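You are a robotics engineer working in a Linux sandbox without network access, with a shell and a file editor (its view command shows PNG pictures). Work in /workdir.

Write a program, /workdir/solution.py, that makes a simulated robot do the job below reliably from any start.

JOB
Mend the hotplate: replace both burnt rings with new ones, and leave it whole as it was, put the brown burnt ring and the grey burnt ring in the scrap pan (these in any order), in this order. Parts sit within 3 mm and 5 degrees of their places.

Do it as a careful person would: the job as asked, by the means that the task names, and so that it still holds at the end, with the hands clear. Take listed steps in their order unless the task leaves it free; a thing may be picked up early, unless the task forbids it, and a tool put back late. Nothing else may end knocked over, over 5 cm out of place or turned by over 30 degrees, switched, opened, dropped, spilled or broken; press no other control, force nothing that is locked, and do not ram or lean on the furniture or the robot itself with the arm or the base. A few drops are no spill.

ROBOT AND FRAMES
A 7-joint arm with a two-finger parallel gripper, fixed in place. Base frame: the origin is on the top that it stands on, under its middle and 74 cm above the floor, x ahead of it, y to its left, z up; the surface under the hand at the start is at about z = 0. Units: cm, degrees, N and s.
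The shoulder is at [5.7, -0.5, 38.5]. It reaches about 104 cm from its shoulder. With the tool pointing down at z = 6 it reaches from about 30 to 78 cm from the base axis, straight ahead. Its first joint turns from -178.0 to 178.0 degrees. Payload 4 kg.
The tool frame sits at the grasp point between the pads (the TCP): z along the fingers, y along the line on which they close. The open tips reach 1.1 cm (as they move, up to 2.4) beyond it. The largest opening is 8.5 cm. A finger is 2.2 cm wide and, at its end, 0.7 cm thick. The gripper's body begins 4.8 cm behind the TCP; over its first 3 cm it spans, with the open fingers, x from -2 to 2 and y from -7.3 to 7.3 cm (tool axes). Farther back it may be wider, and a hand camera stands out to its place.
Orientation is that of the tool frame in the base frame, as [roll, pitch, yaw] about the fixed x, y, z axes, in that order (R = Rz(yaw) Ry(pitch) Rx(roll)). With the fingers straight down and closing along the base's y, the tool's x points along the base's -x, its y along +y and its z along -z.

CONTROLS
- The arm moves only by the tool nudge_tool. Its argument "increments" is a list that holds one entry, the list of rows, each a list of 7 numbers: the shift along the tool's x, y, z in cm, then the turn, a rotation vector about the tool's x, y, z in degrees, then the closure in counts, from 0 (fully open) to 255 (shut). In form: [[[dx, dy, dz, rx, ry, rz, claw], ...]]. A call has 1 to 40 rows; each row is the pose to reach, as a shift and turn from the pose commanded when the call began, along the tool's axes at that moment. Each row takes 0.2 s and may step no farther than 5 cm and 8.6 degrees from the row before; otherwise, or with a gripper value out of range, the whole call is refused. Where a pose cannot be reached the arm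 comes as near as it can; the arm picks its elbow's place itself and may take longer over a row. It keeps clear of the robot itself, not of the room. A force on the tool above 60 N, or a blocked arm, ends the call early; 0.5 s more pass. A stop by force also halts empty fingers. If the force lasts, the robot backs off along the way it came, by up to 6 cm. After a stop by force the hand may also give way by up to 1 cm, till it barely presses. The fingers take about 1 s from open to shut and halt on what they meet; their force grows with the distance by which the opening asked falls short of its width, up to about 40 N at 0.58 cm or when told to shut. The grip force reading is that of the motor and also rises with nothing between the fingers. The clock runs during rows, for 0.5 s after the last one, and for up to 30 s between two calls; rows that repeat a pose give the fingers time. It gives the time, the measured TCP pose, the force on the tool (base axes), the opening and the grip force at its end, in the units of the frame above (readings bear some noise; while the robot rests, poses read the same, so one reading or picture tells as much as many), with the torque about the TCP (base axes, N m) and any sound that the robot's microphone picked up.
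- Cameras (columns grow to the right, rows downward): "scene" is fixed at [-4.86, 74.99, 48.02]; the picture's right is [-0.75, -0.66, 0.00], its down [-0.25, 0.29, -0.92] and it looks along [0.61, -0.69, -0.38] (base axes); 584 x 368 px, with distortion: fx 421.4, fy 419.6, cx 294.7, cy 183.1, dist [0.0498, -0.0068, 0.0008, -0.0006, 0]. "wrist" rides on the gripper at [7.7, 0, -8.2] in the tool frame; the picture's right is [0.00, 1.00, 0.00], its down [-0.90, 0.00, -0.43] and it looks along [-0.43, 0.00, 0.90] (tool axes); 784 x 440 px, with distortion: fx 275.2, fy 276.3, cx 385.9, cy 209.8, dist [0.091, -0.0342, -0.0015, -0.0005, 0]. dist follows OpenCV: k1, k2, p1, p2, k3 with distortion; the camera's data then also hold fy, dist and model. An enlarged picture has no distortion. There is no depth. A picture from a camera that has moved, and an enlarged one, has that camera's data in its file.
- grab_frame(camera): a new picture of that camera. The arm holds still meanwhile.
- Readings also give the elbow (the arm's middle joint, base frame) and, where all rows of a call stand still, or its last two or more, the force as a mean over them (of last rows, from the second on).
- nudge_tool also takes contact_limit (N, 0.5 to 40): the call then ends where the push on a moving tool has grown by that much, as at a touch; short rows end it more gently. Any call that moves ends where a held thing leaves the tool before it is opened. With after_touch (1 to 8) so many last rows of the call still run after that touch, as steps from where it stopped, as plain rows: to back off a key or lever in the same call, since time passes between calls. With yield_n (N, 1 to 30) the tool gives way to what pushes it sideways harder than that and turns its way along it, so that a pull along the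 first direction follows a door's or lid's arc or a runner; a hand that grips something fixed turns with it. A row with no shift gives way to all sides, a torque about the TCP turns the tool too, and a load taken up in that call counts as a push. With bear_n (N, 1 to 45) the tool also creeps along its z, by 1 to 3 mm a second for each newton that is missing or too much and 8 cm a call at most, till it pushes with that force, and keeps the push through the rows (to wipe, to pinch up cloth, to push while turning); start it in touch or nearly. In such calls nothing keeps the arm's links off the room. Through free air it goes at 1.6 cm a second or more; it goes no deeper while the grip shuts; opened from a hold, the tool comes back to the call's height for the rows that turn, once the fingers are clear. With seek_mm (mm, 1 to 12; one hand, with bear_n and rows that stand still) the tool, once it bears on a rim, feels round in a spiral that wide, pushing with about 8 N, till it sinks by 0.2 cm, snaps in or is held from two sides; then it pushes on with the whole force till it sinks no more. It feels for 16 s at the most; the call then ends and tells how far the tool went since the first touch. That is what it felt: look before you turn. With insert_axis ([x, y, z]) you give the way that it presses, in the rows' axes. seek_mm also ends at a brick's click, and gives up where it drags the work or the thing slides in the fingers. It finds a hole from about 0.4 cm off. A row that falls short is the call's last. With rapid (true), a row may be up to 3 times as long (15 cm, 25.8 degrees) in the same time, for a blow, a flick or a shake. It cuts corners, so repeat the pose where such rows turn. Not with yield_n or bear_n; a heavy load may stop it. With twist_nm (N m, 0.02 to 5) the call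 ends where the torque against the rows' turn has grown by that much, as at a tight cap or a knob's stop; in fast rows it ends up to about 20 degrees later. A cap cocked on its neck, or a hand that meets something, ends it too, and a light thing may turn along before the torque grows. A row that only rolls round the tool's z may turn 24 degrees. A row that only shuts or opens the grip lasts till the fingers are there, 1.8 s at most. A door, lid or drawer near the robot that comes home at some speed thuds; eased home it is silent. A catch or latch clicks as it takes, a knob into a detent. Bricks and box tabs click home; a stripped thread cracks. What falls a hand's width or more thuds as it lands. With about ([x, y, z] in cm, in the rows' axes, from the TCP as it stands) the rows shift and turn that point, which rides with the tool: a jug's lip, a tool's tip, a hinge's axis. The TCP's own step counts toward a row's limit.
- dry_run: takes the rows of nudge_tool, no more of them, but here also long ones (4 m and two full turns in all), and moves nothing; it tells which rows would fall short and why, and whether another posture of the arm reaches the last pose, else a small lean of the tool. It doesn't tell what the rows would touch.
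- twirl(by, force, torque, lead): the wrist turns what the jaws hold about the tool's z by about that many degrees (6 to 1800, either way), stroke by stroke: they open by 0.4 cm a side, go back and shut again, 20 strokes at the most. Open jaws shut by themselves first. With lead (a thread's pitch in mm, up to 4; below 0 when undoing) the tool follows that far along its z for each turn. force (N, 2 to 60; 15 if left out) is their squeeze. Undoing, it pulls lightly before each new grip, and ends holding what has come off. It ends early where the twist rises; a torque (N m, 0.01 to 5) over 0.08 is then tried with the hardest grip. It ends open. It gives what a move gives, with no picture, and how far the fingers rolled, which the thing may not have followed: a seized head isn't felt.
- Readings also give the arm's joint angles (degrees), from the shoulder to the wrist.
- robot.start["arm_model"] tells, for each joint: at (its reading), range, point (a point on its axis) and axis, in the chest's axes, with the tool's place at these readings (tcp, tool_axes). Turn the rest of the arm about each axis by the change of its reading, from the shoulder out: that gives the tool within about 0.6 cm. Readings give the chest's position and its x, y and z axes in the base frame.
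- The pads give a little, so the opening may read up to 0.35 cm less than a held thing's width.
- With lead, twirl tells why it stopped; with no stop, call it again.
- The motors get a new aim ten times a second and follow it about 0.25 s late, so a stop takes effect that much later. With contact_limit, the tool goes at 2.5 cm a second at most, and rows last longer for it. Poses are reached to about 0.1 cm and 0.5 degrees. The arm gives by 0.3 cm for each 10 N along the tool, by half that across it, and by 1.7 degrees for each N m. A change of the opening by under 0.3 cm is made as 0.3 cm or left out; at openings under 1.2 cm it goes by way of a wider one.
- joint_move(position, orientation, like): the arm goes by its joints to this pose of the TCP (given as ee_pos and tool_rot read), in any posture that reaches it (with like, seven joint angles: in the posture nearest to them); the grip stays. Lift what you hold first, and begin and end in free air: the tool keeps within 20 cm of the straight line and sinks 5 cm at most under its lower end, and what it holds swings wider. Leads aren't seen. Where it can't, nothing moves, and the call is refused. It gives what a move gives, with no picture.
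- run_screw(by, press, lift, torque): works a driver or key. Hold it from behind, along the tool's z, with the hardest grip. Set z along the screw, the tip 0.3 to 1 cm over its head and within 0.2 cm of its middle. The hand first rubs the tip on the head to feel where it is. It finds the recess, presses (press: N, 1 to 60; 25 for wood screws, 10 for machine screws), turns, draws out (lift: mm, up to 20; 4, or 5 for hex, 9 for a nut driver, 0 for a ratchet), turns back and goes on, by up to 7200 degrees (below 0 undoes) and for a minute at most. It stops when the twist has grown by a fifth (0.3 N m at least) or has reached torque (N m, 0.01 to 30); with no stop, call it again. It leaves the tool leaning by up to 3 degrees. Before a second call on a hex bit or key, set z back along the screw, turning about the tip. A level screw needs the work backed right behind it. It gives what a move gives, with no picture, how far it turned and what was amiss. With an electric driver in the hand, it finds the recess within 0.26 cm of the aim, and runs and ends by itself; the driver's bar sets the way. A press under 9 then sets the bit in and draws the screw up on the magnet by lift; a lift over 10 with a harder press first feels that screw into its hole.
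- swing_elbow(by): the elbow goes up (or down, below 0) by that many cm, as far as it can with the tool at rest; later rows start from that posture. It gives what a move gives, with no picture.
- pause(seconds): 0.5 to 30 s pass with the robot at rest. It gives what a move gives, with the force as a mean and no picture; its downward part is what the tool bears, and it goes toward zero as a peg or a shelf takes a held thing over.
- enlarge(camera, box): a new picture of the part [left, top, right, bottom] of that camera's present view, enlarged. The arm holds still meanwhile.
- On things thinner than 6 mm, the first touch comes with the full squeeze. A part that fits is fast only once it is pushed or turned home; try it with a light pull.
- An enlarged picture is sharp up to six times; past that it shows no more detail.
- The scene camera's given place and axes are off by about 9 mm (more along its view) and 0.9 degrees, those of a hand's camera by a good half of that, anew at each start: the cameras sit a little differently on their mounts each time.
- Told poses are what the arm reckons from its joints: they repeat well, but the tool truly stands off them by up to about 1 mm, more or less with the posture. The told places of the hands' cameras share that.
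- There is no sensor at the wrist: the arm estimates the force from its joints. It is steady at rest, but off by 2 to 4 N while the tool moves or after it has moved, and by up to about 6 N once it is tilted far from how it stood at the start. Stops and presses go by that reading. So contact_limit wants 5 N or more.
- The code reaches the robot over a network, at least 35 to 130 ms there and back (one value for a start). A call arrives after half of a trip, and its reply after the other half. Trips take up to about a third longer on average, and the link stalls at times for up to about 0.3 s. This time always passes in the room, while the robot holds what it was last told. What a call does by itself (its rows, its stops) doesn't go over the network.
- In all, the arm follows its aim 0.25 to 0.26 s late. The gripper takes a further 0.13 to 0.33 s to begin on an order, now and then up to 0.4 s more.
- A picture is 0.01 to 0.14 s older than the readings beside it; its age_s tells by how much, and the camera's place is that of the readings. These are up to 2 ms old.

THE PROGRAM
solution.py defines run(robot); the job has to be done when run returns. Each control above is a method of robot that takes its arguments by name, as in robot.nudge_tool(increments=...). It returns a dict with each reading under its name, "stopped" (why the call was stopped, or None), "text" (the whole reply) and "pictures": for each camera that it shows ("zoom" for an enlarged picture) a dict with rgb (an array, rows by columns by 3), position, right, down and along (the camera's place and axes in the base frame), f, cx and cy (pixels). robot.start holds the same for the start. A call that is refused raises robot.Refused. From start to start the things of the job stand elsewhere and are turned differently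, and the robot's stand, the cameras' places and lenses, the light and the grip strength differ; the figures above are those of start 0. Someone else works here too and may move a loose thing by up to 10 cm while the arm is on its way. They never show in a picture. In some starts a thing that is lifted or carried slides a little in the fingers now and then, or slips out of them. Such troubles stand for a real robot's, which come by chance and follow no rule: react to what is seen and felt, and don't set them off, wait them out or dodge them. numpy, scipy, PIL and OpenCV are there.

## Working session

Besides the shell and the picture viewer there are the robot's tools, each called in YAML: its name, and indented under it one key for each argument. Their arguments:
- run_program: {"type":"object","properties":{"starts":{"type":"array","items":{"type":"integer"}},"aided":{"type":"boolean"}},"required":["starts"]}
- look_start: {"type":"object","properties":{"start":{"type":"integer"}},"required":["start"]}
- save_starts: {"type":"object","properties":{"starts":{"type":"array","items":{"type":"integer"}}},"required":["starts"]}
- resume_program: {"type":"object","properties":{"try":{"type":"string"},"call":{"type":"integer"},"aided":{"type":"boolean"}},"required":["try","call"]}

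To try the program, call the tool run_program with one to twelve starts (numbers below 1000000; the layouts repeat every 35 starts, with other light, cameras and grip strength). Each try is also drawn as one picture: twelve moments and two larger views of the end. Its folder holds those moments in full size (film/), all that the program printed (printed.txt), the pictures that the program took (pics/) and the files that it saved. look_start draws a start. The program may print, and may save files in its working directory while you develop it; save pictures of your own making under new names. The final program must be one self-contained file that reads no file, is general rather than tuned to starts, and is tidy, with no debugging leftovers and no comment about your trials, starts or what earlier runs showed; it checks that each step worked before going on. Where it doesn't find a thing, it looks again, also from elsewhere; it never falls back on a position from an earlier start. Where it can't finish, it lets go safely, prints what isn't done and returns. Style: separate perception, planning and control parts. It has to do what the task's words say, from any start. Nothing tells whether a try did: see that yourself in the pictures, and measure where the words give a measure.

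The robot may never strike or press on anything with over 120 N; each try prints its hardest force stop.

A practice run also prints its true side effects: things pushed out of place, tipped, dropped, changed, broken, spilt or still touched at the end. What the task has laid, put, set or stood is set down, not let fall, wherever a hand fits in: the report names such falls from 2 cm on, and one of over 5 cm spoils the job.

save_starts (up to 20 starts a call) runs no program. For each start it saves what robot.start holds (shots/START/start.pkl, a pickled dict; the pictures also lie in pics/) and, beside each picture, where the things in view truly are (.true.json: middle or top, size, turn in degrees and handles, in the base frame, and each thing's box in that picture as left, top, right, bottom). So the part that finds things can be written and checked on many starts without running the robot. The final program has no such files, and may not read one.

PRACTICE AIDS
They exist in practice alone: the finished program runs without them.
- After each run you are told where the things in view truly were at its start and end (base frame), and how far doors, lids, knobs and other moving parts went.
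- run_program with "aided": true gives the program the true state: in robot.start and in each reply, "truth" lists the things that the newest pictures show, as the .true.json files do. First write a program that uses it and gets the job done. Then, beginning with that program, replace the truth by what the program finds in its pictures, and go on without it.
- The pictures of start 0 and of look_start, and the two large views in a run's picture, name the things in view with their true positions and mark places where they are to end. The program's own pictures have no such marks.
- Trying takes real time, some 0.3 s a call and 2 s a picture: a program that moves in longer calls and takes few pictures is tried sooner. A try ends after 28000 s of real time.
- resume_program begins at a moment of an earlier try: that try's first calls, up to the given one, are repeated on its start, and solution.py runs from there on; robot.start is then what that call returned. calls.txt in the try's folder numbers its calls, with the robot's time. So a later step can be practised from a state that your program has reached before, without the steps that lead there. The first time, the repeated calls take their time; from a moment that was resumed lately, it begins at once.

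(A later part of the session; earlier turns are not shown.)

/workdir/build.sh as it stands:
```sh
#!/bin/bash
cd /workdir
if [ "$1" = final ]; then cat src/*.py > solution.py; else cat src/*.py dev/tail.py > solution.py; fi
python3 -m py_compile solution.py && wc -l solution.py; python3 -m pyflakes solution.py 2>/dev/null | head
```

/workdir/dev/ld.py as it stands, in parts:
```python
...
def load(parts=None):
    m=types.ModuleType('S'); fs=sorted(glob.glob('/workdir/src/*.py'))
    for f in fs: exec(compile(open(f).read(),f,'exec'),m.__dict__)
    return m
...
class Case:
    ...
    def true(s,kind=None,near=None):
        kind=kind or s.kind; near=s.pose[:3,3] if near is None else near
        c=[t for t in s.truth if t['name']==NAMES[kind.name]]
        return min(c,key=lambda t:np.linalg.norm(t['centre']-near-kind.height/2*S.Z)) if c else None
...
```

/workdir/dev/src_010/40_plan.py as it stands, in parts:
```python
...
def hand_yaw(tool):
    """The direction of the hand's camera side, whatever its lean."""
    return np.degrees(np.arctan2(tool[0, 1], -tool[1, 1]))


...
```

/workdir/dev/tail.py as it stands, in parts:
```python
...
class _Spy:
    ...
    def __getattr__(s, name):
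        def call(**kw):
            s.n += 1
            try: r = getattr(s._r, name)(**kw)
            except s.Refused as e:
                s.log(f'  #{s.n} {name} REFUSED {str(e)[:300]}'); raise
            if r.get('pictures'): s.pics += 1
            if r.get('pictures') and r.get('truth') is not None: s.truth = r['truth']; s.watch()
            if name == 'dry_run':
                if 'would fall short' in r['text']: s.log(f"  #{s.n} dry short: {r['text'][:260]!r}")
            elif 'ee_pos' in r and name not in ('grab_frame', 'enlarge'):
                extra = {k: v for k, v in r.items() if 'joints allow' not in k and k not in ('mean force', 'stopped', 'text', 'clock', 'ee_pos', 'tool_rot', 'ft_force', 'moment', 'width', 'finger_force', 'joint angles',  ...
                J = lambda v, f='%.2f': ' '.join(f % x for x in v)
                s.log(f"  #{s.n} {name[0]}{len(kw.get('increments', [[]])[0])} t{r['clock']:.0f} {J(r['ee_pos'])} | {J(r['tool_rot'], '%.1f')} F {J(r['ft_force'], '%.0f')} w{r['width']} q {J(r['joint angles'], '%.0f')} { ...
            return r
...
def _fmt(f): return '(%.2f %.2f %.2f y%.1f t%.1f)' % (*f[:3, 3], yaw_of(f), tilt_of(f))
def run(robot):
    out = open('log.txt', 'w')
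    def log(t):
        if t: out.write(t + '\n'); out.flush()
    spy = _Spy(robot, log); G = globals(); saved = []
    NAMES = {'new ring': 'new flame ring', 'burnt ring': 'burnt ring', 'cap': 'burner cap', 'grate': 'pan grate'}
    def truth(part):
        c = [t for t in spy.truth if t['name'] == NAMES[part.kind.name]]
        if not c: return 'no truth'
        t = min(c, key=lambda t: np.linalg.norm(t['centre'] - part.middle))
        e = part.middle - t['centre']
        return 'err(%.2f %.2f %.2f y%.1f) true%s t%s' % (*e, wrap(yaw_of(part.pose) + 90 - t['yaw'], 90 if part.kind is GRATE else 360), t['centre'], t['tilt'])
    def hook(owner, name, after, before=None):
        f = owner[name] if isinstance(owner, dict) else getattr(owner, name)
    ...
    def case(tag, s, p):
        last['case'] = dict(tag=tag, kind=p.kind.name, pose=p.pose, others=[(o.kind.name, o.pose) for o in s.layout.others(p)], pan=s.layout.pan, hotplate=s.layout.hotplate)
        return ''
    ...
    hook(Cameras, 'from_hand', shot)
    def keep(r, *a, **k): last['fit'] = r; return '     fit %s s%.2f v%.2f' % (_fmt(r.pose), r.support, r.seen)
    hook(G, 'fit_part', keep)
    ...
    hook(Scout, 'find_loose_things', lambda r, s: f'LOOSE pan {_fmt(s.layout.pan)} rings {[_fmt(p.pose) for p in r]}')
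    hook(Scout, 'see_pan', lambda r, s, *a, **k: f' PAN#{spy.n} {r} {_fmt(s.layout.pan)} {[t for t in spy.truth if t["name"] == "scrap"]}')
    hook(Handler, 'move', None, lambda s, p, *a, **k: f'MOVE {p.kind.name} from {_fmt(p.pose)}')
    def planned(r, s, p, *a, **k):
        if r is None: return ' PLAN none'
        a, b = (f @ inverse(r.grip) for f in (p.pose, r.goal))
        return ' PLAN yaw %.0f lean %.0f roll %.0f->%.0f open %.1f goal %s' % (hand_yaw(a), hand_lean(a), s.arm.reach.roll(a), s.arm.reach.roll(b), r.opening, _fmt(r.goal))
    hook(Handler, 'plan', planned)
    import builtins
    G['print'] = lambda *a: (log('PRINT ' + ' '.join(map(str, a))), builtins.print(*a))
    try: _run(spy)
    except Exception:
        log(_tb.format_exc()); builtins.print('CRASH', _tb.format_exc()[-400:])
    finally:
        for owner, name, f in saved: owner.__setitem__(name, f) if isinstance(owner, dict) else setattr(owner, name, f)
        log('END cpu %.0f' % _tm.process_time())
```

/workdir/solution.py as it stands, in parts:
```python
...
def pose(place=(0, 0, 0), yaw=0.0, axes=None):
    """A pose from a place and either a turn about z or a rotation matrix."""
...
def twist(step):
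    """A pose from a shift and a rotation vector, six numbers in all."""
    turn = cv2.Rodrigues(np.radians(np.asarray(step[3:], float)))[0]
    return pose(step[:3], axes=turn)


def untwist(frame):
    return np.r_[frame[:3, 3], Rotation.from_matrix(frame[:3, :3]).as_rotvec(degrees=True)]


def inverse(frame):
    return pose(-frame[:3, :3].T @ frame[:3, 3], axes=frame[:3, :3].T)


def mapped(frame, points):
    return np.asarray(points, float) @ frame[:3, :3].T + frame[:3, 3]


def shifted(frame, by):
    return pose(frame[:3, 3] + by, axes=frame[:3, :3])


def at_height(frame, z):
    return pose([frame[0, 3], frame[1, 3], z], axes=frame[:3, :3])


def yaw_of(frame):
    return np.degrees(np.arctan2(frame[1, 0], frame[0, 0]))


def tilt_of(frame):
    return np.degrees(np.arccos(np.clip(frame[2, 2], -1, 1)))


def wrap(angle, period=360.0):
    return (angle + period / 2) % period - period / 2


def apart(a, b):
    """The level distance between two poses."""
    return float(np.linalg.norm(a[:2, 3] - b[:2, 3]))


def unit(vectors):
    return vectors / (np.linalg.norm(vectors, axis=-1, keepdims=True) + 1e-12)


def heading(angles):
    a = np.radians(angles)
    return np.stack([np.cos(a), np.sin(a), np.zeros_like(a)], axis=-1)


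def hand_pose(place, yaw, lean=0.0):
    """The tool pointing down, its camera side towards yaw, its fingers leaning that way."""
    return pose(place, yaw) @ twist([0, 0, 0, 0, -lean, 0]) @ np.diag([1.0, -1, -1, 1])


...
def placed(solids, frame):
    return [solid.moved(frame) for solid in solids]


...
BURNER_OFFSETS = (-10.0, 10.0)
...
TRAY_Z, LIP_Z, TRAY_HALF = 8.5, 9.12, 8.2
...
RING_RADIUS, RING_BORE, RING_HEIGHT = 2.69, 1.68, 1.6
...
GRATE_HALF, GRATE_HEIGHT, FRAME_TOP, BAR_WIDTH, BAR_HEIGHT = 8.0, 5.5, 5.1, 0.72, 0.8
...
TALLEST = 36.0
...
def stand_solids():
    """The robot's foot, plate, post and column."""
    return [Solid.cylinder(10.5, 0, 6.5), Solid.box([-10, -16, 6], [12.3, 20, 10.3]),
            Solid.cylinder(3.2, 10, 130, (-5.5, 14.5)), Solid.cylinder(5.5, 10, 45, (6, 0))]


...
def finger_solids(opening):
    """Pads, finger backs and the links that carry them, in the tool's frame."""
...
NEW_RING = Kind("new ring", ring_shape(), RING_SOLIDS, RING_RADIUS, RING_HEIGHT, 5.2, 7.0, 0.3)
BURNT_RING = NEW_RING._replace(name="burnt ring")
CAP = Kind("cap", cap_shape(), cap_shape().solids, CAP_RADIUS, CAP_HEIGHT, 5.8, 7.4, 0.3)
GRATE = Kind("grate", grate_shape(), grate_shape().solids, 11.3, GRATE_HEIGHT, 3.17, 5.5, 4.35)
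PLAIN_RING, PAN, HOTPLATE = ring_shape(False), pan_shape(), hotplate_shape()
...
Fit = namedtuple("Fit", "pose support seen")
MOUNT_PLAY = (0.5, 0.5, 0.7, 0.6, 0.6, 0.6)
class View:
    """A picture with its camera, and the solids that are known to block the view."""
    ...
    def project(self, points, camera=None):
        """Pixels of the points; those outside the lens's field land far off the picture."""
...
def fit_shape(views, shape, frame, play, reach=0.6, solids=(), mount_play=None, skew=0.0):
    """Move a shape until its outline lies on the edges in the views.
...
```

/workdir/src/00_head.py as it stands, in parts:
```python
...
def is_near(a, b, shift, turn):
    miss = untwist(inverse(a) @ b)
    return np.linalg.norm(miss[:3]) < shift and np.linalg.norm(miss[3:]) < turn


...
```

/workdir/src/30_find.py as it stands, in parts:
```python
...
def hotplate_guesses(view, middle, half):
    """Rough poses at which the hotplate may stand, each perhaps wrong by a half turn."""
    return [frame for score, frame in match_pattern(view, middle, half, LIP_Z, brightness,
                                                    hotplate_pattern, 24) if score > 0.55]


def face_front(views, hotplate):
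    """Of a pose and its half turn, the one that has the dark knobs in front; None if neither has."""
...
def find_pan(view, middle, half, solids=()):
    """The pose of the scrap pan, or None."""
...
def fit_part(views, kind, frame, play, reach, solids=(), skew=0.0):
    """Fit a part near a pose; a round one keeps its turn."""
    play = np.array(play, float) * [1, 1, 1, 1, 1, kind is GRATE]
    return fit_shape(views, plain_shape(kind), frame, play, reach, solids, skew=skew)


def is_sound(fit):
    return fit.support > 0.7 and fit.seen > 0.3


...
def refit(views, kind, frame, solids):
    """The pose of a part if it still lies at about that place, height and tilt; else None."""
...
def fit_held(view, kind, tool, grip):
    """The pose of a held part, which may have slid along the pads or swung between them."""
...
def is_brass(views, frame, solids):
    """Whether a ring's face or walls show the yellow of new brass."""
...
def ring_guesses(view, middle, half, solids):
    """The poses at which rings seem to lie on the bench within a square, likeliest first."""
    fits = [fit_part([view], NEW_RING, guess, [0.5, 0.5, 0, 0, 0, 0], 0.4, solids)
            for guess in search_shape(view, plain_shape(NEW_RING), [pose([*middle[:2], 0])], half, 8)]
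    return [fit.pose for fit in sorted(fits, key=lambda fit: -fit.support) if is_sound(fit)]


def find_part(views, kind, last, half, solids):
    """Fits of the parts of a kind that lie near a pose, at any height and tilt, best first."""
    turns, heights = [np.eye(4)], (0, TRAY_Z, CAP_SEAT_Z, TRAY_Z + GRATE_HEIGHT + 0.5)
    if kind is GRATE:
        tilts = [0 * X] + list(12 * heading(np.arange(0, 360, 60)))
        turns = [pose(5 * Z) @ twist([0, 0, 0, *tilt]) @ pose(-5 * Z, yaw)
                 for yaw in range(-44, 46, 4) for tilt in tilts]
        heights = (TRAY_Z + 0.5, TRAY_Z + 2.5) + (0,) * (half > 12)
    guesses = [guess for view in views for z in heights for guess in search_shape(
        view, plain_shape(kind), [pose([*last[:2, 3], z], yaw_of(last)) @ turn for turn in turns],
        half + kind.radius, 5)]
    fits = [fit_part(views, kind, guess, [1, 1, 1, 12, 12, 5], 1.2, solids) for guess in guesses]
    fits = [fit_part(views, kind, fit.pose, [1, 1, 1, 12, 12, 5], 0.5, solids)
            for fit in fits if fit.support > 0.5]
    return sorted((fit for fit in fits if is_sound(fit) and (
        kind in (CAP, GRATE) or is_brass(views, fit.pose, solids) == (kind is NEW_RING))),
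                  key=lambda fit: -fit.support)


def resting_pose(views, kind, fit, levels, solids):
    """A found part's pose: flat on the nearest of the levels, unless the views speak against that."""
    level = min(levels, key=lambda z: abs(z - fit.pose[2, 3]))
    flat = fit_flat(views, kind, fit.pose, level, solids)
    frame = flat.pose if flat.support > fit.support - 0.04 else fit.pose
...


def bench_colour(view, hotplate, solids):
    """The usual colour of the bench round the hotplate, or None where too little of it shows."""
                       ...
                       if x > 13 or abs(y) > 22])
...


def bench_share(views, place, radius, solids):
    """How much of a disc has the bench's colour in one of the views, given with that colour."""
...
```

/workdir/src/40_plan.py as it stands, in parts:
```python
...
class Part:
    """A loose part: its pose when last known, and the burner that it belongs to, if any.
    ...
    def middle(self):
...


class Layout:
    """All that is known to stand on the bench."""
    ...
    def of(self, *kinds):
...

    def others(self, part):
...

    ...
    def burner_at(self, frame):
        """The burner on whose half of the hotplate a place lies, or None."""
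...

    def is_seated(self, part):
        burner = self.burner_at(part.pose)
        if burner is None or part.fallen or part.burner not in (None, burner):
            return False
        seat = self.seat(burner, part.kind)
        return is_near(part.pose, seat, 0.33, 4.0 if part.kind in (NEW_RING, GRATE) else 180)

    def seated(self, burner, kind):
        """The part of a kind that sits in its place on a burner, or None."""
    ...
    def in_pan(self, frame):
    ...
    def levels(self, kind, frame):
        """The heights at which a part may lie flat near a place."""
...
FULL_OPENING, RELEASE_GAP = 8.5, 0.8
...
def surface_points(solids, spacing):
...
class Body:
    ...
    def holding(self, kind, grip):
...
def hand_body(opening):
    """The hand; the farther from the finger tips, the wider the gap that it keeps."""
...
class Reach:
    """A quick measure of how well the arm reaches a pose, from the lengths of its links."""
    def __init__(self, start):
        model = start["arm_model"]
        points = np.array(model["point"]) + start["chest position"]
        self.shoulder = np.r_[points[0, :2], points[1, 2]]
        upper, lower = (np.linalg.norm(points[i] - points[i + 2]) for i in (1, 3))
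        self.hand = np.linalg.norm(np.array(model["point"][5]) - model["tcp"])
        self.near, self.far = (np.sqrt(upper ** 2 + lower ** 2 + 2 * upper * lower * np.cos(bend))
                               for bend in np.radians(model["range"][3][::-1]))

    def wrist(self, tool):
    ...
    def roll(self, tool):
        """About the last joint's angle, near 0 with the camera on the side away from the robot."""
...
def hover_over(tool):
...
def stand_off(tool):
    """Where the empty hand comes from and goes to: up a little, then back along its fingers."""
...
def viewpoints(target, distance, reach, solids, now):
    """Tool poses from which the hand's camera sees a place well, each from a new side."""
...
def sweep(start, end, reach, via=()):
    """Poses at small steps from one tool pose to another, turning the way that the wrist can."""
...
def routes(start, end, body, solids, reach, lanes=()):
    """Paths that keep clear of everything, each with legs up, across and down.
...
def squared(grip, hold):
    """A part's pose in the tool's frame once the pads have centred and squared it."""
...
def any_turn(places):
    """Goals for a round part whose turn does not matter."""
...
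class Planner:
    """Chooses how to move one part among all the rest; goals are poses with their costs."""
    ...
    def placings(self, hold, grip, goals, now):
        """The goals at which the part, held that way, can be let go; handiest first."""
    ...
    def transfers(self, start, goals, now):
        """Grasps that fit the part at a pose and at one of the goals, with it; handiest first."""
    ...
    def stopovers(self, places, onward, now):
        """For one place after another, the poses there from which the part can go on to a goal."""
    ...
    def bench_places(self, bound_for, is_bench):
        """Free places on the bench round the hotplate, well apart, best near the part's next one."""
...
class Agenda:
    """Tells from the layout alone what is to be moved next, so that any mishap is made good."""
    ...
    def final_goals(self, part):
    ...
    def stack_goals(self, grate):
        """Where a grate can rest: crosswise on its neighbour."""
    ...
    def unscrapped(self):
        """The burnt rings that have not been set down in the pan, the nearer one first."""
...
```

```bash
cd /workdir && cat > src/50_control.py <<'EOF'
# ----------------------------------------------------------------------------
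# Control: the arm and the cameras
# ----------------------------------------------------------------------------

MOST_ROWS, MOST_TURN = 40, 140
TOUCH_FORCE, BUMP_FORCE = 9.0, 16.0


class Mishap(Exception):
    """Something went otherwise than planned; the step can be tried again."""


class Failure(Exception):
    """A step cannot be done."""


def paced(leg, stride):
    """Rows for a leg: at most stride of its small steps apart, and closer at both ends."""
    ramp = [min(stride, 1 + 2 * k) for k in range(stride // 2 + 1)]
    count = 1
    while True:
        steps = [ramp[min(k, count - 1 - k, len(ramp) - 1)] for k in range(count)]
        if sum(steps) >= len(leg):
            return [leg[int(np.ceil(len(leg) * done / sum(steps))) - 1] for done in np.cumsum(steps)]
        count += 1


class Arm:
    """Moves the tool along planned paths, works the fingers and keeps track of a held part."""

    def __init__(self, robot, layout):
        self.robot, self.layout, self.reading = robot, layout, robot.start
        self.reach = Reach(robot.start)
        self.opening, self.held, self.hold, self.grip = FULL_OPENING, None, None, None

    @property
    def tool(self):
        turn = Rotation.from_euler("xyz", self.reading["tool_rot"], degrees=True)
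        return pose(self.reading["ee_pos"], axes=turn.as_matrix())

    @property
    def width(self):
        return self.reading["width"]

    def note(self, reply):
        """Take in a reply's readings; raises a mishap if the held part has gone."""
        self.reading, part = reply, self.held
        if part is not None:
            part.pose = self.tool @ self.grip
            if self.width < self.hold.width - 0.8 or "left the tool" in (reply["stopped"] or ""):
                self.held, part.astray, part.fallen = None, True, True
                raise Mishap(f"the {part.kind.name} slipped out of the fingers")

    def rows(self, path):
        """The poses as steps from where the tool is, with turns that run on past a half turn."""
        claw = int(round(255 * (1 - self.opening / FULL_OPENING)))
        back, rows, turn = inverse(self.tool), [], np.zeros(3)
        for tool in path:
            step = untwist(back @ tool)
            turn = min((step[3:], step[3:] - 360 * unit(step[3:])),
                       key=lambda option: np.linalg.norm(option - turn))
            rows.append([round(float(value), 3) for value in (*step[:3], *turn)] + [claw])
        return rows

    def send(self, rows, **guards):
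        """Run the rows; False if the call was stopped."""
        self.note(self.robot.nudge_tool(increments=[rows], **guards))
        return not self.reading["stopped"]

    def can_follow(self, legs):
        """Whether the arm reaches every pose of a path without meeting itself."""
        stride = max(sum(len(leg) for leg in legs) // (MOST_ROWS - len(legs)) + 1, 8)
        path = [tool for leg in legs for tool in leg[::-stride][::-1]]
        try:
            return "would fall short" not in self.robot.dry_run(increments=[self.rows(path)])["text"]
        except self.robot.Refused:
            return False

    def follow(self, legs, stride=6, **guards):
        """Follow a path; False if the arm was stopped or fell short."""
        path = [tool for leg in legs for tool in paced(leg, stride)]
        while path:
            rows = list(itertools.takewhile(lambda row: np.linalg.norm(row[3:6]) < MOST_TURN,
                                            self.rows(path[:MOST_ROWS])))
            if not self.send(rows, **guards) or not is_near(self.tool, path[len(rows) - 1], 1.5, 3.0):
                return False
            path = path[len(rows):]
        return True

    def go(self, *tools, stride=4, **guards):
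        """Go straight to one pose after another."""
        return self.follow([sweep(start, end, self.reach)
                            for start, end in zip((self.tool, *tools), tools)], stride, **guards)

    def ways(self, start, end, opening, part=None, grip=None):
        """Paths between two poses for the hand, empty or with a part in it."""
        body, lanes = hand_body(opening), []
        if part is not None:
            body = body.holding(part.kind, grip)
            lanes = [] if part.kind is GRATE else self.layout.lanes(start, end)
        return routes(start, end, body, self.layout.solids(without=part), self.reach, lanes)

    def travel(self, tool):
        """Go to a pose round what is in the way; False if there is no path to it."""
        opening = self.opening if self.held is None else self.hold.width
        for legs in self.ways(self.tool, tool, opening, self.held, self.grip):
            if self.can_follow(legs):
                if not self.follow(legs):
                    raise Mishap("the arm was stopped on its way")
                return True
        return False

    def rise(self, by):
        """Go up, and where the arm does not reach that, also back along the fingers."""
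        for back in (0, by / 2, by):
            tool = shifted(self.tool, by * Z - back * self.tool[:3, 2])
            if self.can_follow([sweep(self.tool, tool, self.reach)]):
                return self.go(tool)
        return False

    def lookout(self, bearing):
        """Go high over the bench by the joints, into a posture with the elbow up; False if it can't."""
        tool = hand_pose(40 * heading(bearing) + (TALLEST + 10) * Z, bearing, 20)
        if self.tool[2, 3] < tool[2, 3] - 3 and not self.travel(tool):
            return False
        like = [self.reach.bearing(tool), 45, -20, 90, 0, 45, self.reach.roll(tool) + 10]
        angles = Rotation.from_matrix(tool[:3, :3]).as_euler("xyz", degrees=True)
        try:
            self.note(self.robot.joint_move(position=tool[:3, 3].tolist(), orientation=angles.tolist(),
                                            like=[float(angle) for angle in like]))
        except self.robot.Refused:
            return False
        return not self.reading["stopped"]

    def set_fingers(self, opening):
        if opening != self.opening:
            self.opening = opening
            self.send(self.rows([self.tool]))

    def take(self, part, hold):
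        """Shut the fingers; whether they have the part as meant."""
        self.set_fingers(0.0)
        if abs(self.width - hold.width) > 0.4:
            return False
        self.held, self.hold = part, hold
        self.grip = squared(inverse(self.tool) @ part.pose, hold)
        return True

    def let_go(self):
        self.held = None
        self.set_fingers(self.hold.width + RELEASE_GAP)


class Cameras:
    """Takes pictures, and knows how the hand's camera truly sits on its mount."""

    def __init__(self, robot, arm):
        self.robot, self.arm, self.mount = robot, arm, np.eye(4)
        self.lens = View(robot.start["pictures"]["wrist"])
        self.in_tool = inverse(arm.tool) @ self.lens.told

    def from_hand(self, picture):
        fingers = finger_solids(self.arm.width)
        return View(picture, self.mount, placed(fingers, self.arm.tool) + stand_solids())

    def wide(self):
        return self.from_hand(self.robot.grab_frame(camera="wrist")["pictures"]["wrist"])

    def close(self, places, radius):
        """An enlarged picture of what lies within a radius of the places."""
        points = np.concatenate([place + radius * heading(np.arange(0, 360, 30)) for place in places])
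        pixels = self.lens.project(points, self.arm.tool @ self.in_tool @ self.mount)
        pixels = pixels[pixels[:, 0] > -1e3]
        if len(pixels):
            low, high = (np.clip(corner, 0, self.lens.size).astype(int)
                         for corner in (pixels.min(axis=0), pixels.max(axis=0)))
            if (high - low).min() > 20:
                reply = self.robot.enlarge(camera="wrist", box=[*low.tolist(), *high.tolist()])
                return self.from_hand(reply["pictures"]["zoom"])
        return self.wide()


EOF
cat > src/60_scout.py <<'EOF'
# ----------------------------------------------------------------------------
# Control: looking for things
# ----------------------------------------------------------------------------

class Scout:
    """Takes the camera to where it can see, and keeps the layout up to date."""

    def __init__(self, arm, cameras, layout):
        self.arm, self.cameras, self.layout = arm, cameras, layout
        self.bench_views = []

    def visits(self, target, distance, count):
        """Bring the camera to see a place, from up to so many sides."""
        arm = self.arm
        options = viewpoints(target, distance, arm.reach, self.layout.solids(arm.held), arm.tool)
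        return itertools.islice((tool for tool in options if arm.travel(tool)), count)

    def find_hotplate(self):
        """Find the hotplate, and note the ring, cap and grate on each of its burners."""
        arm, layout = self.arm, self.layout
        arm.go(at_height(arm.tool, max(TALLEST + 10, arm.tool[2, 3])))
        for bearing in (0, 45, -45, 90, -90, 20, -20):
            if arm.lookout(bearing):
                guesses = hotplate_guesses(self.cameras.wide(), 50 * heading(bearing), 60)
                if any(self.measure_hotplate(guess) for guess in guesses):
                    return
        raise Failure("the hotplate was not found")

    def measure_hotplate(self, guess):
        """Fit the hotplate and the camera's mount to views from afar and from near by."""
        def fitted(frame, play, reach):
            return fit_shape(views, HOTPLATE, frame, [play, play, 0, 0, 0, 2 * play], reach,
                             mount_play=MOUNT_PLAY)

        def stand(frame):
            layout.hotplate = frame
            layout.parts = [Part(kind, layout.seat(burner, kind), burner)
                            for burner in BURNERS for kind in (BURNT_RING, CAP, GRATE)]

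        layout, ends = self.layout, [mapped(guess, [0, y, TRAY_Z]) for y in BURNER_OFFSETS]
        views = [self.cameras.close(ends, 17) for _ in self.visits(np.mean(ends, axis=0), 32, 2)]
        fit = fitted(guess, 2.0, 2.5) if views else Fit(guess, 0.0, 0.0)
        rough = face_front(views, fit.pose) if fit.support > 0.55 else None
        if rough is None:
            return False
        stand(rough)
        for end in ends:
            views += [self.cameras.close([end], 13) for _ in self.visits(end + 3 * Z, 13, 2)]
        for view in views:
            view.mount = views[0].mount
        stand(fitted(rough, 0.5, 0.5).pose)
        self.cameras.mount = views[0].mount
        return True

    def find_loose_things(self):
        """Look over the bench round the hotplate until the pan and two new rings are found."""
        layout = self.layout
        places = [(6, -30), (8, 28), (16, 5), (6, 45), (-5, 30), (6, -50), (-5, -35)]
        for turn, (x, y) in enumerate(2 * places):
            target = mapped(layout.hotplate, [x, y, 0])
            for _ in self.visits(target, 32 if turn < len(places) else 22, 1 + turn // len(places)):
                self.survey(target)
            if turn > 0 and len(layout.of(NEW_RING)) >= 2 and layout.pan is not None:
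                return
        raise Failure("the scrap pan was not found" if layout.pan is None
                      else "two new rings were not found")

    def survey(self, middle):
        """Note the bench, the pan and the new rings that show from here."""
        layout, view = self.layout, self.cameras.wide()
        colour = bench_colour(view, layout.hotplate, layout.solids())
        if colour is not None:
            self.bench_views.append((view, colour))
        if layout.pan is None:
            layout.pan = find_pan(view, middle, 40, layout.solids())
        for guess in ring_guesses(view, middle, 40, layout.solids()):
            if all(apart(guess, ring.pose) > 1.8 * RING_RADIUS for ring in layout.of(NEW_RING)):
                views, solids = [self.cameras.close([guess[:3, 3]], 7)], layout.solids()
                frame = refit(views, NEW_RING, guess, solids)
                if frame is not None and is_brass(views, frame, solids):
                    layout.parts.append(Part(NEW_RING, frame))

    def is_bench(self, frame):
        """The share of the surface round a place that was seen to be bench."""
        return bench_share(self.bench_views, frame[:3, 3], 4.5, [])

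    def see(self, part):
        """Whether a part shows, from here, about where it is thought to be; refines its pose."""
        view = self.cameras.close([part.middle], part.kind.radius + 2.5)
        frame = refit([view], part.kind, part.pose, self.layout.solids(without=part))
        if frame is not None:
            part.pose = frame
        return frame is not None

    def search(self, part):
        """Look for a part round where it was last known, from several sides and ever farther off."""
        layout, kind, last = self.layout, part.kind, part.pose
        part.astray = True
        floor, top = (at_height(last, z)[:3, 3] for z in (0, TRAY_Z + GRATE_HEIGHT))
        target = floor if layout.burner_at(at_height(last, TRAY_Z)) is None else top - 3 * Z
        for half, distance in ((8, 13), (8, 18), (16, 22), (16, 16), (30, 32), (30, 26)):
            views = [self.cameras.close([floor, top], half + kind.radius)
                     for _ in self.visits(target, distance + kind.radius, 2)]
            solids = layout.solids()
            for fit in find_part(views, kind, last, half, solids):
                found = Part(kind, fit.pose)
                if all(np.linalg.norm(found.middle - other.middle) > 0.6 for other in layout.others(part)
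                       if other.kind.radius == kind.radius):
                    part.pose = resting_pose(views, kind, fit, layout.levels(kind, fit.pose), solids)
                    part.astray = False
                    return
        raise Failure(f"the {kind.name} was not found again")

    def locate(self, part):
        if not self.see(part):
            self.search(part)

    def inspect(self):
        """Look over both burners, and find again whatever is no longer where it was."""
        layout = self.layout
        for burner in BURNERS:
            target = layout.seat(burner, CAP)[:3, 3]
            views = [self.cameras.close([target], 13) for _ in self.visits(target, 13, 2)]
            for part in sorted(layout.parts, key=lambda part: -part.middle[2]):
                if views and layout.burner_at(part.pose) == burner:
                    solids = layout.solids(without=part)
                    fit = fit_part(views, part.kind, part.pose, [0.3, 0.3, 0, 0, 0, 3], 0.6, solids)
                    if fit.seen > 0.5 and is_sound(fit):
                        part.pose = fit.pose
                    elif fit.seen > 0.5:
                        self.search(part)

    def see_pan(self):
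        """Whether the pan shows, from here, about where it is thought to be; refines its pose."""
        layout = self.layout
        fit = fit_shape([self.cameras.close([layout.pan[:3, 3]], 13)], PAN, layout.pan,
                        [0.5, 0.5, 0, 0, 0, 3], 0.8, layout.solids(pan=False))
        if is_sound(fit):
            self.move_pan(fit.pose)
        return is_sound(fit)

    def move_pan(self, frame):
        layout = self.layout
        shift = frame @ inverse(layout.pan)
        if not is_near(frame, layout.pan, 1.0, 6.0):
            for part in layout.parts:
                if layout.in_pan(part.pose):
                    part.pose = shift @ part.pose
        layout.pan = frame

    def search_pan(self):
        layout = self.layout
        for distance in (26, 36):
            for _ in self.visits(layout.pan[:3, 3], distance, 3):
                frame = find_pan(self.cameras.wide(), layout.pan[:3, 3], 35, layout.solids(pan=False))
                if frame is not None:
                    self.move_pan(min(frame, frame @ pose(yaw=180), key=lambda option: abs(
                        wrap(yaw_of(option) - yaw_of(layout.pan)))))
                    self.see_pan()
                    return
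        raise Failure("the scrap pan was not found again")

    def see_grip(self):
        """Look at the held part, and take note if it has slid in the fingers."""
        arm, part = self.arm, self.arm.held
        view = self.cameras.close([part.middle], part.kind.radius + 2)
        frame = fit_held(view, part.kind, arm.tool, arm.grip)
        if frame is not None and not is_near(frame, part.pose, 0.27, 1.0 + 7 / part.kind.radius):
            part.pose, arm.grip = frame, inverse(arm.tool) @ frame


EOF
cat > src/70_job.py <<'EOF'
# ----------------------------------------------------------------------------
# Control: moving parts
# ----------------------------------------------------------------------------

MOST_MOVES = 50
NUDGES = ((0, 0), (0, 0), (0.15, 0), (-0.15, 0), (0, 0.15), (0, -0.15))


class Handler:
    """Takes parts from where they are to where they should be."""

    def __init__(self, arm, scout, layout, agenda):
        self.arm, self.scout, self.layout, self.agenda = arm, scout, layout, agenda

    def goal_sets(self, planner, move):
        """A move's own goals, then the places on the bench at which the part may rest on its way."""
        yield move.goals
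        if move.onward:
            places = planner.bench_places(move.onward[0][1], self.scout.is_bench)
            yield from planner.stopovers(places, move.onward, self.arm.tool)
            yield any_turn(places)

    def plan(self, move):
        """The handiest grasp with which the arm can carry out a move, and its goals; or None."""
        arm, part = self.arm, move.part
        planner = Planner(self.layout, arm.reach, part)
        for goals in self.goal_sets(planner, move):
            for grasp, goal in itertools.islice(planner.transfers(part.pose, goals, arm.tool), 20):
                grip = squared(grasp.grip, grasp.hold)
                pick, place = part.pose @ inverse(grasp.grip), goal @ inverse(grip)
                there = next(arm.ways(arm.tool, stand_off(pick), min(arm.opening, grasp.opening)), None)
                across = arm.ways(hover_over(pick), hover_over(place), grasp.hold.width, part, grip)
                if there and any(arm.can_follow(there + [[pick], [hover_over(pick)]] + legs
                                                + [[place], [stand_off(place)]])
                                 for legs in itertools.islice(across, 3)):
                    return grasp, goals
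        return None

    def withdraw(self):
        self.arm.go(hover_over(self.arm.tool), stand_off(self.arm.tool), stride=3)

    def pick(self, part, grasp):
        """Look at a part from just above it and take it; False if it lies otherwise than planned."""
        arm, planned = self.arm, part.pose
        arm.set_fingers(min(arm.opening, grasp.opening))
        for look in (self.scout.locate, None):
            if not arm.travel(stand_off(part.pose @ inverse(grasp.grip))):
                raise Mishap(f"no way leads to the {part.kind.name}")
            arm.set_fingers(grasp.opening)
            if look:
                look(part)
            if not is_near(part.pose, planned, 0.5, 6.0):
                return False
            tool = part.pose @ inverse(grasp.grip)
            if is_near(arm.tool, stand_off(tool), 1.5, 8.0):
                break
        arm.go(hover_over(tool))
        if arm.go(tool, stride=1, contact_limit=BUMP_FORCE) and arm.take(part, grasp.hold):
            arm.go(hover_over(tool), stride=2)
            return True
        arm.set_fingers(grasp.opening)
        self.withdraw()
        part.astray = True
        raise Mishap(f"the fingers did not get hold of the {part.kind.name}")

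    def carry(self, goals):
        """Bring the held part over the handiest goal that its grip allows; that goal, or None."""
        arm = self.arm
        options = Planner(self.layout, arm.reach, arm.held).placings(arm.hold, arm.grip, goals, arm.tool)
        for _, goal in itertools.islice(options, 12):
            tool = hover_over(goal @ inverse(arm.grip))
            if is_near(arm.tool, tool, 0.5, 3.0) or arm.travel(tool):
                return goal
        return None

    def put(self, goals):
        """Carry the held part to a goal, feel it down and let go; False if it is still held."""
        arm, layout, part = self.arm, self.layout, self.arm.held
        for nudge in NUDGES:
            goal, pan = self.carry(goals), layout.pan
            if goal is None:
                return False
            self.scout.see_grip()
            if layout.in_pan(goal):
                if not self.scout.see_pan():
                    self.scout.search_pan()
                goal, goals = layout.pan @ inverse(pan) @ goal, self.agenda.final_goals(part)
            tool = goal @ pose([*nudge, 0]) @ inverse(arm.grip)
            if is_near(arm.tool, hover_over(tool), 1.0, 6.0):
                arm.go(hover_over(tool))
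                arm.go(shifted(tool, -0.25 * Z), stride=1, contact_limit=TOUCH_FORCE)
                if part.pose[2, 3] - goal[2, 3] < (0.3 if layout.is_seat(part.kind, goal) else 0.8):
                    part.pose, part.fallen = goal, False
                    arm.let_go()
                    self.withdraw()
                    return True
                arm.go(hover_over(tool), stride=2)
        return False

    def put_anywhere(self):
        """Set the held part down at any free place, or else on whatever is under it."""
        arm, part = self.arm, self.arm.held
        if part.kind is GRATE:
            goals = self.agenda.final_goals(part) + self.agenda.stack_goals(part)
        else:
            planner = Planner(self.layout, arm.reach, part)
            goals = any_turn(planner.bench_places(part.pose, self.scout.is_bench))
        if not self.put(goals):
            self.put_here()

    def put_here(self):
        arm, part = self.arm, self.arm.held
        arm.go(shifted(arm.tool, -(part.pose[2, 3] + 0.3) * Z), stride=1, contact_limit=TOUCH_FORCE)
        part.astray = True
        arm.let_go()
        self.withdraw()

    def make(self, moves):
        """Make the first of the moves for which there is a plan; False if there is none."""
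        for move in moves:
            plan = self.plan(move)
            if plan is not None:
                grasp, goals = plan
                if self.pick(move.part, grasp):
                    if not self.put(goals):
                        self.put_anywhere()
                    self.scout.locate(move.part)
                return True
        return False

    def recover(self):
        """After a mishap, free the hand and find out how things lie."""
        self.arm.rise(8)
        if self.arm.held is not None:
            self.put_anywhere()
            self.arm.rise(4)
        self.arm.set_fingers(FULL_OPENING)
        for part in self.layout.parts:
            if part.astray:
                self.scout.search(part)
        self.scout.inspect()

    def work(self, due):
        """Make the moves that are due until there are none."""
        arm, shaken = self.arm, False
        for _ in range(MOST_MOVES):
            try:
                if shaken:
                    self.recover()
                shaken, moves = False, due()
                if not moves:
                    return
                if self.make(moves) or arm.lookout(arm.reach.bearing(arm.tool)) and self.make(moves):
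                    continue
                if not any(move.part.fallen for move in moves):
                    raise Failure(f"the {moves[0].part.kind.name} cannot be reached")
                for move in moves:
                    move.part.fallen = False
            except (Mishap, arm.robot.Refused) as mishap:
                print(f"{mishap}; trying again")
                shaken = True
        raise Failure("too many moves went wrong")

    def stand_clear(self):
        """Leave the hand empty and well above the work."""
        try:
            if self.arm.held is not None:
                self.put_here()
            self.arm.rise(12)
        except (Mishap, self.arm.robot.Refused) as mishap:
            print(f"While standing clear: {mishap}")


# ----------------------------------------------------------------------------
# The job
# ----------------------------------------------------------------------------

def undone(layout, agenda):
    """In words, what is left of the job."""
    if layout.hotplate is None or layout.pan is None:
        return ["the whole job"]
    return ([f"the {kind.name} of burner {burner + 1} is not in its place" for burner in BURNERS
             for kind in (NEW_RING, CAP, GRATE) if not layout.seated(burner, kind)]
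            + [f"the burnt ring of burner {ring.burner + 1} is not in the pan"
               for ring in agenda.unscrapped()])


def run(robot):
    layout = Layout()
    arm = Arm(robot, layout)
    scout, agenda = Scout(arm, Cameras(robot, arm), layout), Agenda(layout, arm.reach)
    handler = Handler(arm, scout, layout, agenda)
    try:
        scout.find_hotplate()
        scout.find_loose_things()
        handler.work(agenda.mending)
        scout.inspect()
        handler.work(agenda.mending)
        scout.search_pan()
        handler.work(agenda.scrapping)
        for ring in layout.of(BURNT_RING):
            scout.locate(ring)
        handler.work(agenda.scrapping)
        print("The hotplate is mended and both burnt rings are in the scrap pan.")
    except (Failure, Mishap, robot.Refused) as failure:
        print(f"Stopped because {failure}. Not done: {'; '.join(undone(layout, agenda)) or 'a last check'}.")
    handler.stand_clear()
EOF
python3 - <<'EOF'
p='/workdir/src/40_plan.py'; s=open(p).read()
s=s.replace('''    def is_seated(self, part):
        burner = self.burner_at(part.pose)
        if burner is None or part.fallen or part.burner not in (None, burner):
            return False
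        seat = self.seat(burner, part.kind)
        return is_near(part.pose, seat, 0.33, 4.0 if part.kind in (NEW_RING, GRATE) else 180)
''','''    def is_seat(self, kind, frame):
        """Whether a part of that kind would sit right on a burner at that pose."""
        burner, turn = self.burner_at(frame), 4.0 if kind is NEW_RING or kind is GRATE else 181
        return (burner is not None and tilt_of(frame) < 4
                and is_near(frame, self.seat(burner, kind), 0.33, turn))

    def is_seated(self, part):
        return (self.is_seat(part.kind, part.pose) and not part.fallen and not part.astray
                and part.burner in (None, self.burner_at(part.pose)))
''')
open(p,'w').write(s)
p='/workdir/src/30_find.py'; s=open(p).read()
s=s.replace("kind in (CAP, GRATE) or is_brass","kind.radius != RING_RADIUS or is_brass")
open(p,'w').write(s)

p='/workdir/dev/tail.py'; s=open(p).read()
a=s.index("    def keep(r"); b=s.index("    import builtins")
s=s[:a]+'''    def keep(r, *a, **k): return '     fit %s s%.2f v%.2f' % (_fmt(r.pose), r.support, r.seen) if last.get('verbose') else ''
    hook(G, 'fit_shape', keep)
    def loud(tag):
        def before(s, p=None, *a, **k):
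            last['verbose'] = True
            if tag == 'grip': last['grip'] = s.arm.grip; p = s.arm.held
            return case(tag, s, p) if p is not None else ''
        return before
    def quiet(f): return lambda *a, **k: last.update(verbose=False) or f(*a, **k)
    hook(Scout, 'see', quiet(lambda r, s, p, *a, **k: f' SEE#{spy.n} {p.kind.name} {r} {_fmt(p.pose)} {truth(p)}'), loud('see'))
    hook(Scout, 'search', lambda r, s, p: f' FOUND#{spy.n} {p.kind.name} {_fmt(p.pose)} {truth(p)}', lambda s, p: case('search', s, p) or f' SEARCH {p.kind.name} from {_fmt(p.pose)}')
    hook(Scout, 'inspect', lambda r, s: ' INSPECTED ' + ' '.join(p.kind.name + _fmt(p.pose) for p in s.layout.parts))
    hook(Scout, 'see_grip', quiet(lambda r, s: f' GRIP#{spy.n} {s.arm.held.kind.name} change {untwist(last["grip"] @ inverse(s.arm.grip)).round(2) * -1} {truth(s.arm.held)}'), loud('grip'))
    hook(Scout, 'measure_hotplate', lambda r, s, g: f'HOTPLATE {r} guess {_fmt(g)} -> {r and _fmt(s.layout.hotplate)} mount {untwist(s.cameras.mount).round(2)}')
    hook(Scout, 'find_loose_things', lambda r, s: f'LOOSE pan {_fmt(s.layout.pan)} rings {[_fmt(p.pose) for p in s.layout.of(NEW_RING)]}')
    hook(Scout, 'see_pan', quiet(lambda r, s, *a, **k: f' PAN#{spy.n} {r} {_fmt(s.layout.pan)} {[(t["top"], t["yaw"]) for t in spy.truth if t["name"] == "scrap"]}'), loud('pan'))
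    def planned(r, s, m):
        head = f'PLAN {m.part.kind.name} from {_fmt(m.part.pose)}'
        if r is None: return head + ' none'
        a = m.part.pose @ inverse(r[0].grip)
        return head + ' yaw %.0f lean %.0f roll %.0f open %.1f %s goal %s' % (hand_yaw(a), np.degrees(np.arcsin(a[2, 0])), s.arm.reach.roll(a), r[0].opening, 'direct' if r[1] is m.goals else 'bench', _fmt(r[1][0][1]))
    hook(Handler, 'plan', planned)
    hook(Handler, 'put', lambda r, s, g: '' if r else ' PUT FAILED')
'''+s[b:]
open(p,'w').write(s)
EOF
cat > dev/fake.py <<'EOF'
"""Planner test: perfect arm, perception replaced by the truth.  N or N:seed (with slips)."""
import sys,json,pickle,os,time,numpy as np
os.makedirs(f'/tmp/fk{os.getpid()}',exist_ok=True); os.chdir(f'/tmp/fk{os.getpid()}'); G={}
exec(compile(open('/workdir/solution.py').read(),'solution.py','exec'),G); globals().update({k:v for k,v in G.items() if not k.startswith('__')})
class Fake:
    class Refused(Exception): pass
    def __init__(s,n):
        s.start=pickle.load(open(f'/workdir/shots/{n}/start.pkl','rb')); s.r={k:v for k,v in s.start.items() if k not in('pictures','arm_model')}
        s.T=pose(s.r['ee_pos'],axes=Rotation.from_euler('xyz',s.r['tool_rot'],degrees=True).as_matrix()); s.w=8.5; s.t=0; s.want=0
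        s.th={}; s.slip=1e9; s.carried=0; s.reach=Reach(s.start); s.r['stopped']=None; s.gone=False
        for c in('scene','wrist'):
            for t in json.load(open(f'/workdir/shots/{n}/pics/000_{c}.true.json'))['things']: s.th[(t['name'],tuple(t.get('centre',t.get('top'))))]=t
    def rep(s): return dict(s.r,ee_pos=s.T[:3,3].round(2).tolist(),tool_rot=Rotation.from_matrix(s.T[:3,:3]).as_euler('xyz',degrees=True).round(1).tolist(),width=s.w,clock=round(s.t,1),text='')
    def nudge_tool(s,increments,**k):
        R=np.array(increments[0]); assert len(R)<=40
        d=np.diff(np.vstack([np.zeros(6),R[:,:6]]),axis=0)
        assert np.linalg.norm(d[:,:3],axis=1).max()<=5 and np.linalg.norm(d[:,3:],axis=1).max()<=8.6,(np.linalg.norm(d[:,:3],axis=1).max(),np.linalg.norm(d[:,3:],axis=1).max())
        if R[-1,6]==255 and s.want and len(R)>1:
            if s.carried+len(R)>s.slip:
                R=R[:max(int(s.slip-s.carried),1)]; s.want=0; s.slip=s.rng.uniform(10,400)+s.carried
            s.carried+=len(R)
        s.T=s.T@twist(R[-1,:6]); s.w=8.5*(1-R[-1,6]/255) if R[-1,6]<255 else s.want; s.t+=.5+.2*len(R); return s.rep()
    def dry_run(s,increments):
        assert len(increments[0])<=40
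        ok=all(s.reach.near<np.linalg.norm(s.reach.wrist(s.T@twist(r[:6])))<s.reach.far for r in increments[0])
        return {'text':'ok' if ok else 'would fall short'}
    def joint_move(s,position,orientation,like): s.T=pose(position,axes=Rotation.from_euler('xyz',orientation,degrees=True).as_matrix()); return s.rep()
take=Arm.take
def go(arg):
    n,_,seed=arg.partition(':'); n=int(n)
    f=Fake(n); L=lambda name:[t for t in f.th.values() if t['name']==name]; rng=f.rng=np.random.default_rng(int(seed or 0)*100+n)
    if seed: f.slip=rng.uniform(2,300)
    def hot(s):
        s.arm.go(at_height(s.arm.tool,46)); s.arm.lookout(0)
        g=L('pan grate'); s.layout.hotplate=pose([*np.mean([t['centre'][:2] for t in g],axis=0),0],g[0]['yaw']-90)
        s.layout.parts=[Part(k,s.layout.seat(b,k),b) for b in BURNERS for k in (BURNT_RING,CAP,GRATE)]
    def loose(s):
        p=L('scrap'); s.layout.pan=pose([*p[0]['top'][:2],0],p[0]['yaw']) if p else s.layout.hotplate@pose([10,-35,0],90)
        s.layout.parts+=[Part(NEW_RING,pose([*t['centre'][:2],0],t['yaw']-90)) for t in L('new flame ring')]
        if seed and rng.random()<.3:
            r=s.layout.parts[-1]; home=r.pose
            while True:
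                r.pose=shifted(home,rng.uniform(3,10)*heading(rng.uniform(0,360))); P=surface_points(placed(r.kind.solids,r.pose),.6)
                if min(so.distance(P).min() for so in s.layout.solids(r))>1.5 and mapped(inverse(s.layout.hotplate),r.pose[:3,3])[0]<19: break
    def tk(s,p,h): f.want=h.width; return take(s,p,h)
    def search(s,p):
        if not list(s.visits(at_height(p.pose,11 if s.layout.burner_at(at_height(p.pose,9)) is not None else 0)[:3,3],13+p.kind.radius,2)): print('NO VIEW')
        last=p.pose; sol=s.layout.solids(p)
        for _ in range(300):
            g=pose(last[:3,3]+[*rng.normal(0,1.2+_/60,2),0],yaw_of(last)+rng.normal(0,5 if p.kind is GRATE else 20)); P=surface_points(placed(p.kind.solids,g),.4)
            if p.kind is CAP: P=np.vstack([P,mapped(g,1.5*heading(np.arange(0,360,30)))])
            d=lambda dz:min(min(so.distance(P-dz*Z).min() for so in sol),(P[:,2]-dz).min())
            if d(0)<0: continue
            dz=0
            while d(dz)>.03: dz+=d(dz)
            g=shifted(g,-dz*Z); lv=min(s.layout.levels(p.kind,g),key=lambda z:abs(z-g[2,3]))
            if abs(lv-g[2,3])<.45: g=at_height(g,lv); break
            if p.kind is GRATE or g[2,3]>13: break
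        p.pose,p.astray=g,False
    Arm.take=tk; Scout.find_hotplate=hot; Scout.find_loose_things=loose; Scout.see=lambda s,p:True; Scout.see_grip=lambda s:None; Scout.see_pan=lambda s:True
    Scout.search=search; Scout.inspect=Scout.search_pan=lambda s:None; Scout.is_bench=lambda s,f:1.
    t=time.process_time(); so=sys.stdout; sys.stdout=open('/dev/null','w'); run(f); sys.stdout=so; T=open('log.txt').read().splitlines(); open(f'/tmp/fake_{arg}.txt','w').write('\n'.join(T))
    def show(l):
        w=l.split()
        if l.startswith('PLAN'): return w[1][0]+('-NONE' if 'none' in l else w[w.index('lean')+1]+'w'*(float(w[w.index('open')+1])<3)+'_'*('bench' in l))
        if 'slipped' in l: return '*'
        if l.startswith('PRINT The hot'): return 'OK'
        if l.startswith(('PRINT','Trace',' PUT F')) or 'Error' in l: return '['+l[:130]+']'
    print(arg,'cpu %.0f t %.0f'%(time.process_time()-t,f.t),*filter(None,map(show,T)),flush=True)
for a in sys.argv[1:]: go(a)
EOF
./build.sh; (timeout 500 python3 dev/fake.py 0 1 2 13 > /tmp/a.txt 2>&1 &  timeout 500 python3 dev/fake.py 30 9 4 5 > /tmp/b.txt 2>&1; wait); cat /tmp/a.txt /tmp/b.txt
```

```text
2068 solution.py
0 cpu 8 t 287 g0 c0 b-10_ n0 c0 g0 g0 c0 b10_ n-20 c0 g0 b20 b10 OK
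1 cpu 8 t 284 g0 c0 b10_ n-10 c0 g0 g0 c0 b0_ n-30 c0 g0 b30 b20 OK
2 cpu 9 t 296 g0 c0 b0_ n0 c0 g0 g0 c0 b0_ n-20 c0 g0 b20 b0 OK
13 cpu 11 t 292 g0 c0 b20_ n-10 c0 g0 g0 c0 b20_ n0 c0 g0 b38 b20 OK
30 cpu 22 t 185 g0 c0 b10_ n-NONE n-10 c0 g0 g0 c0 b-10_ n-NONE n-NONE [PRINT Stopped because the new ring cannot be reached. Not done: the new ring of burner 2 is not in its place; the cap of burner 2 ]
9 cpu 8 t 292 g0 c0 b10_ n0 c0 g0 g0 c0 b10_ n-20 c0 g0 b30 b20 OK
4 cpu 25 t 312 g0 c0 b10_ n-10 c0 g0 g0 c-10 b0_ n-30_ n-10 c-10 g0 b10 b0 OK
5 cpu 8 t 279 g0 c0 b10_ n0 c0 g0 g0 c0 b10_ n0 c0 g0 b30 b20 OK
```

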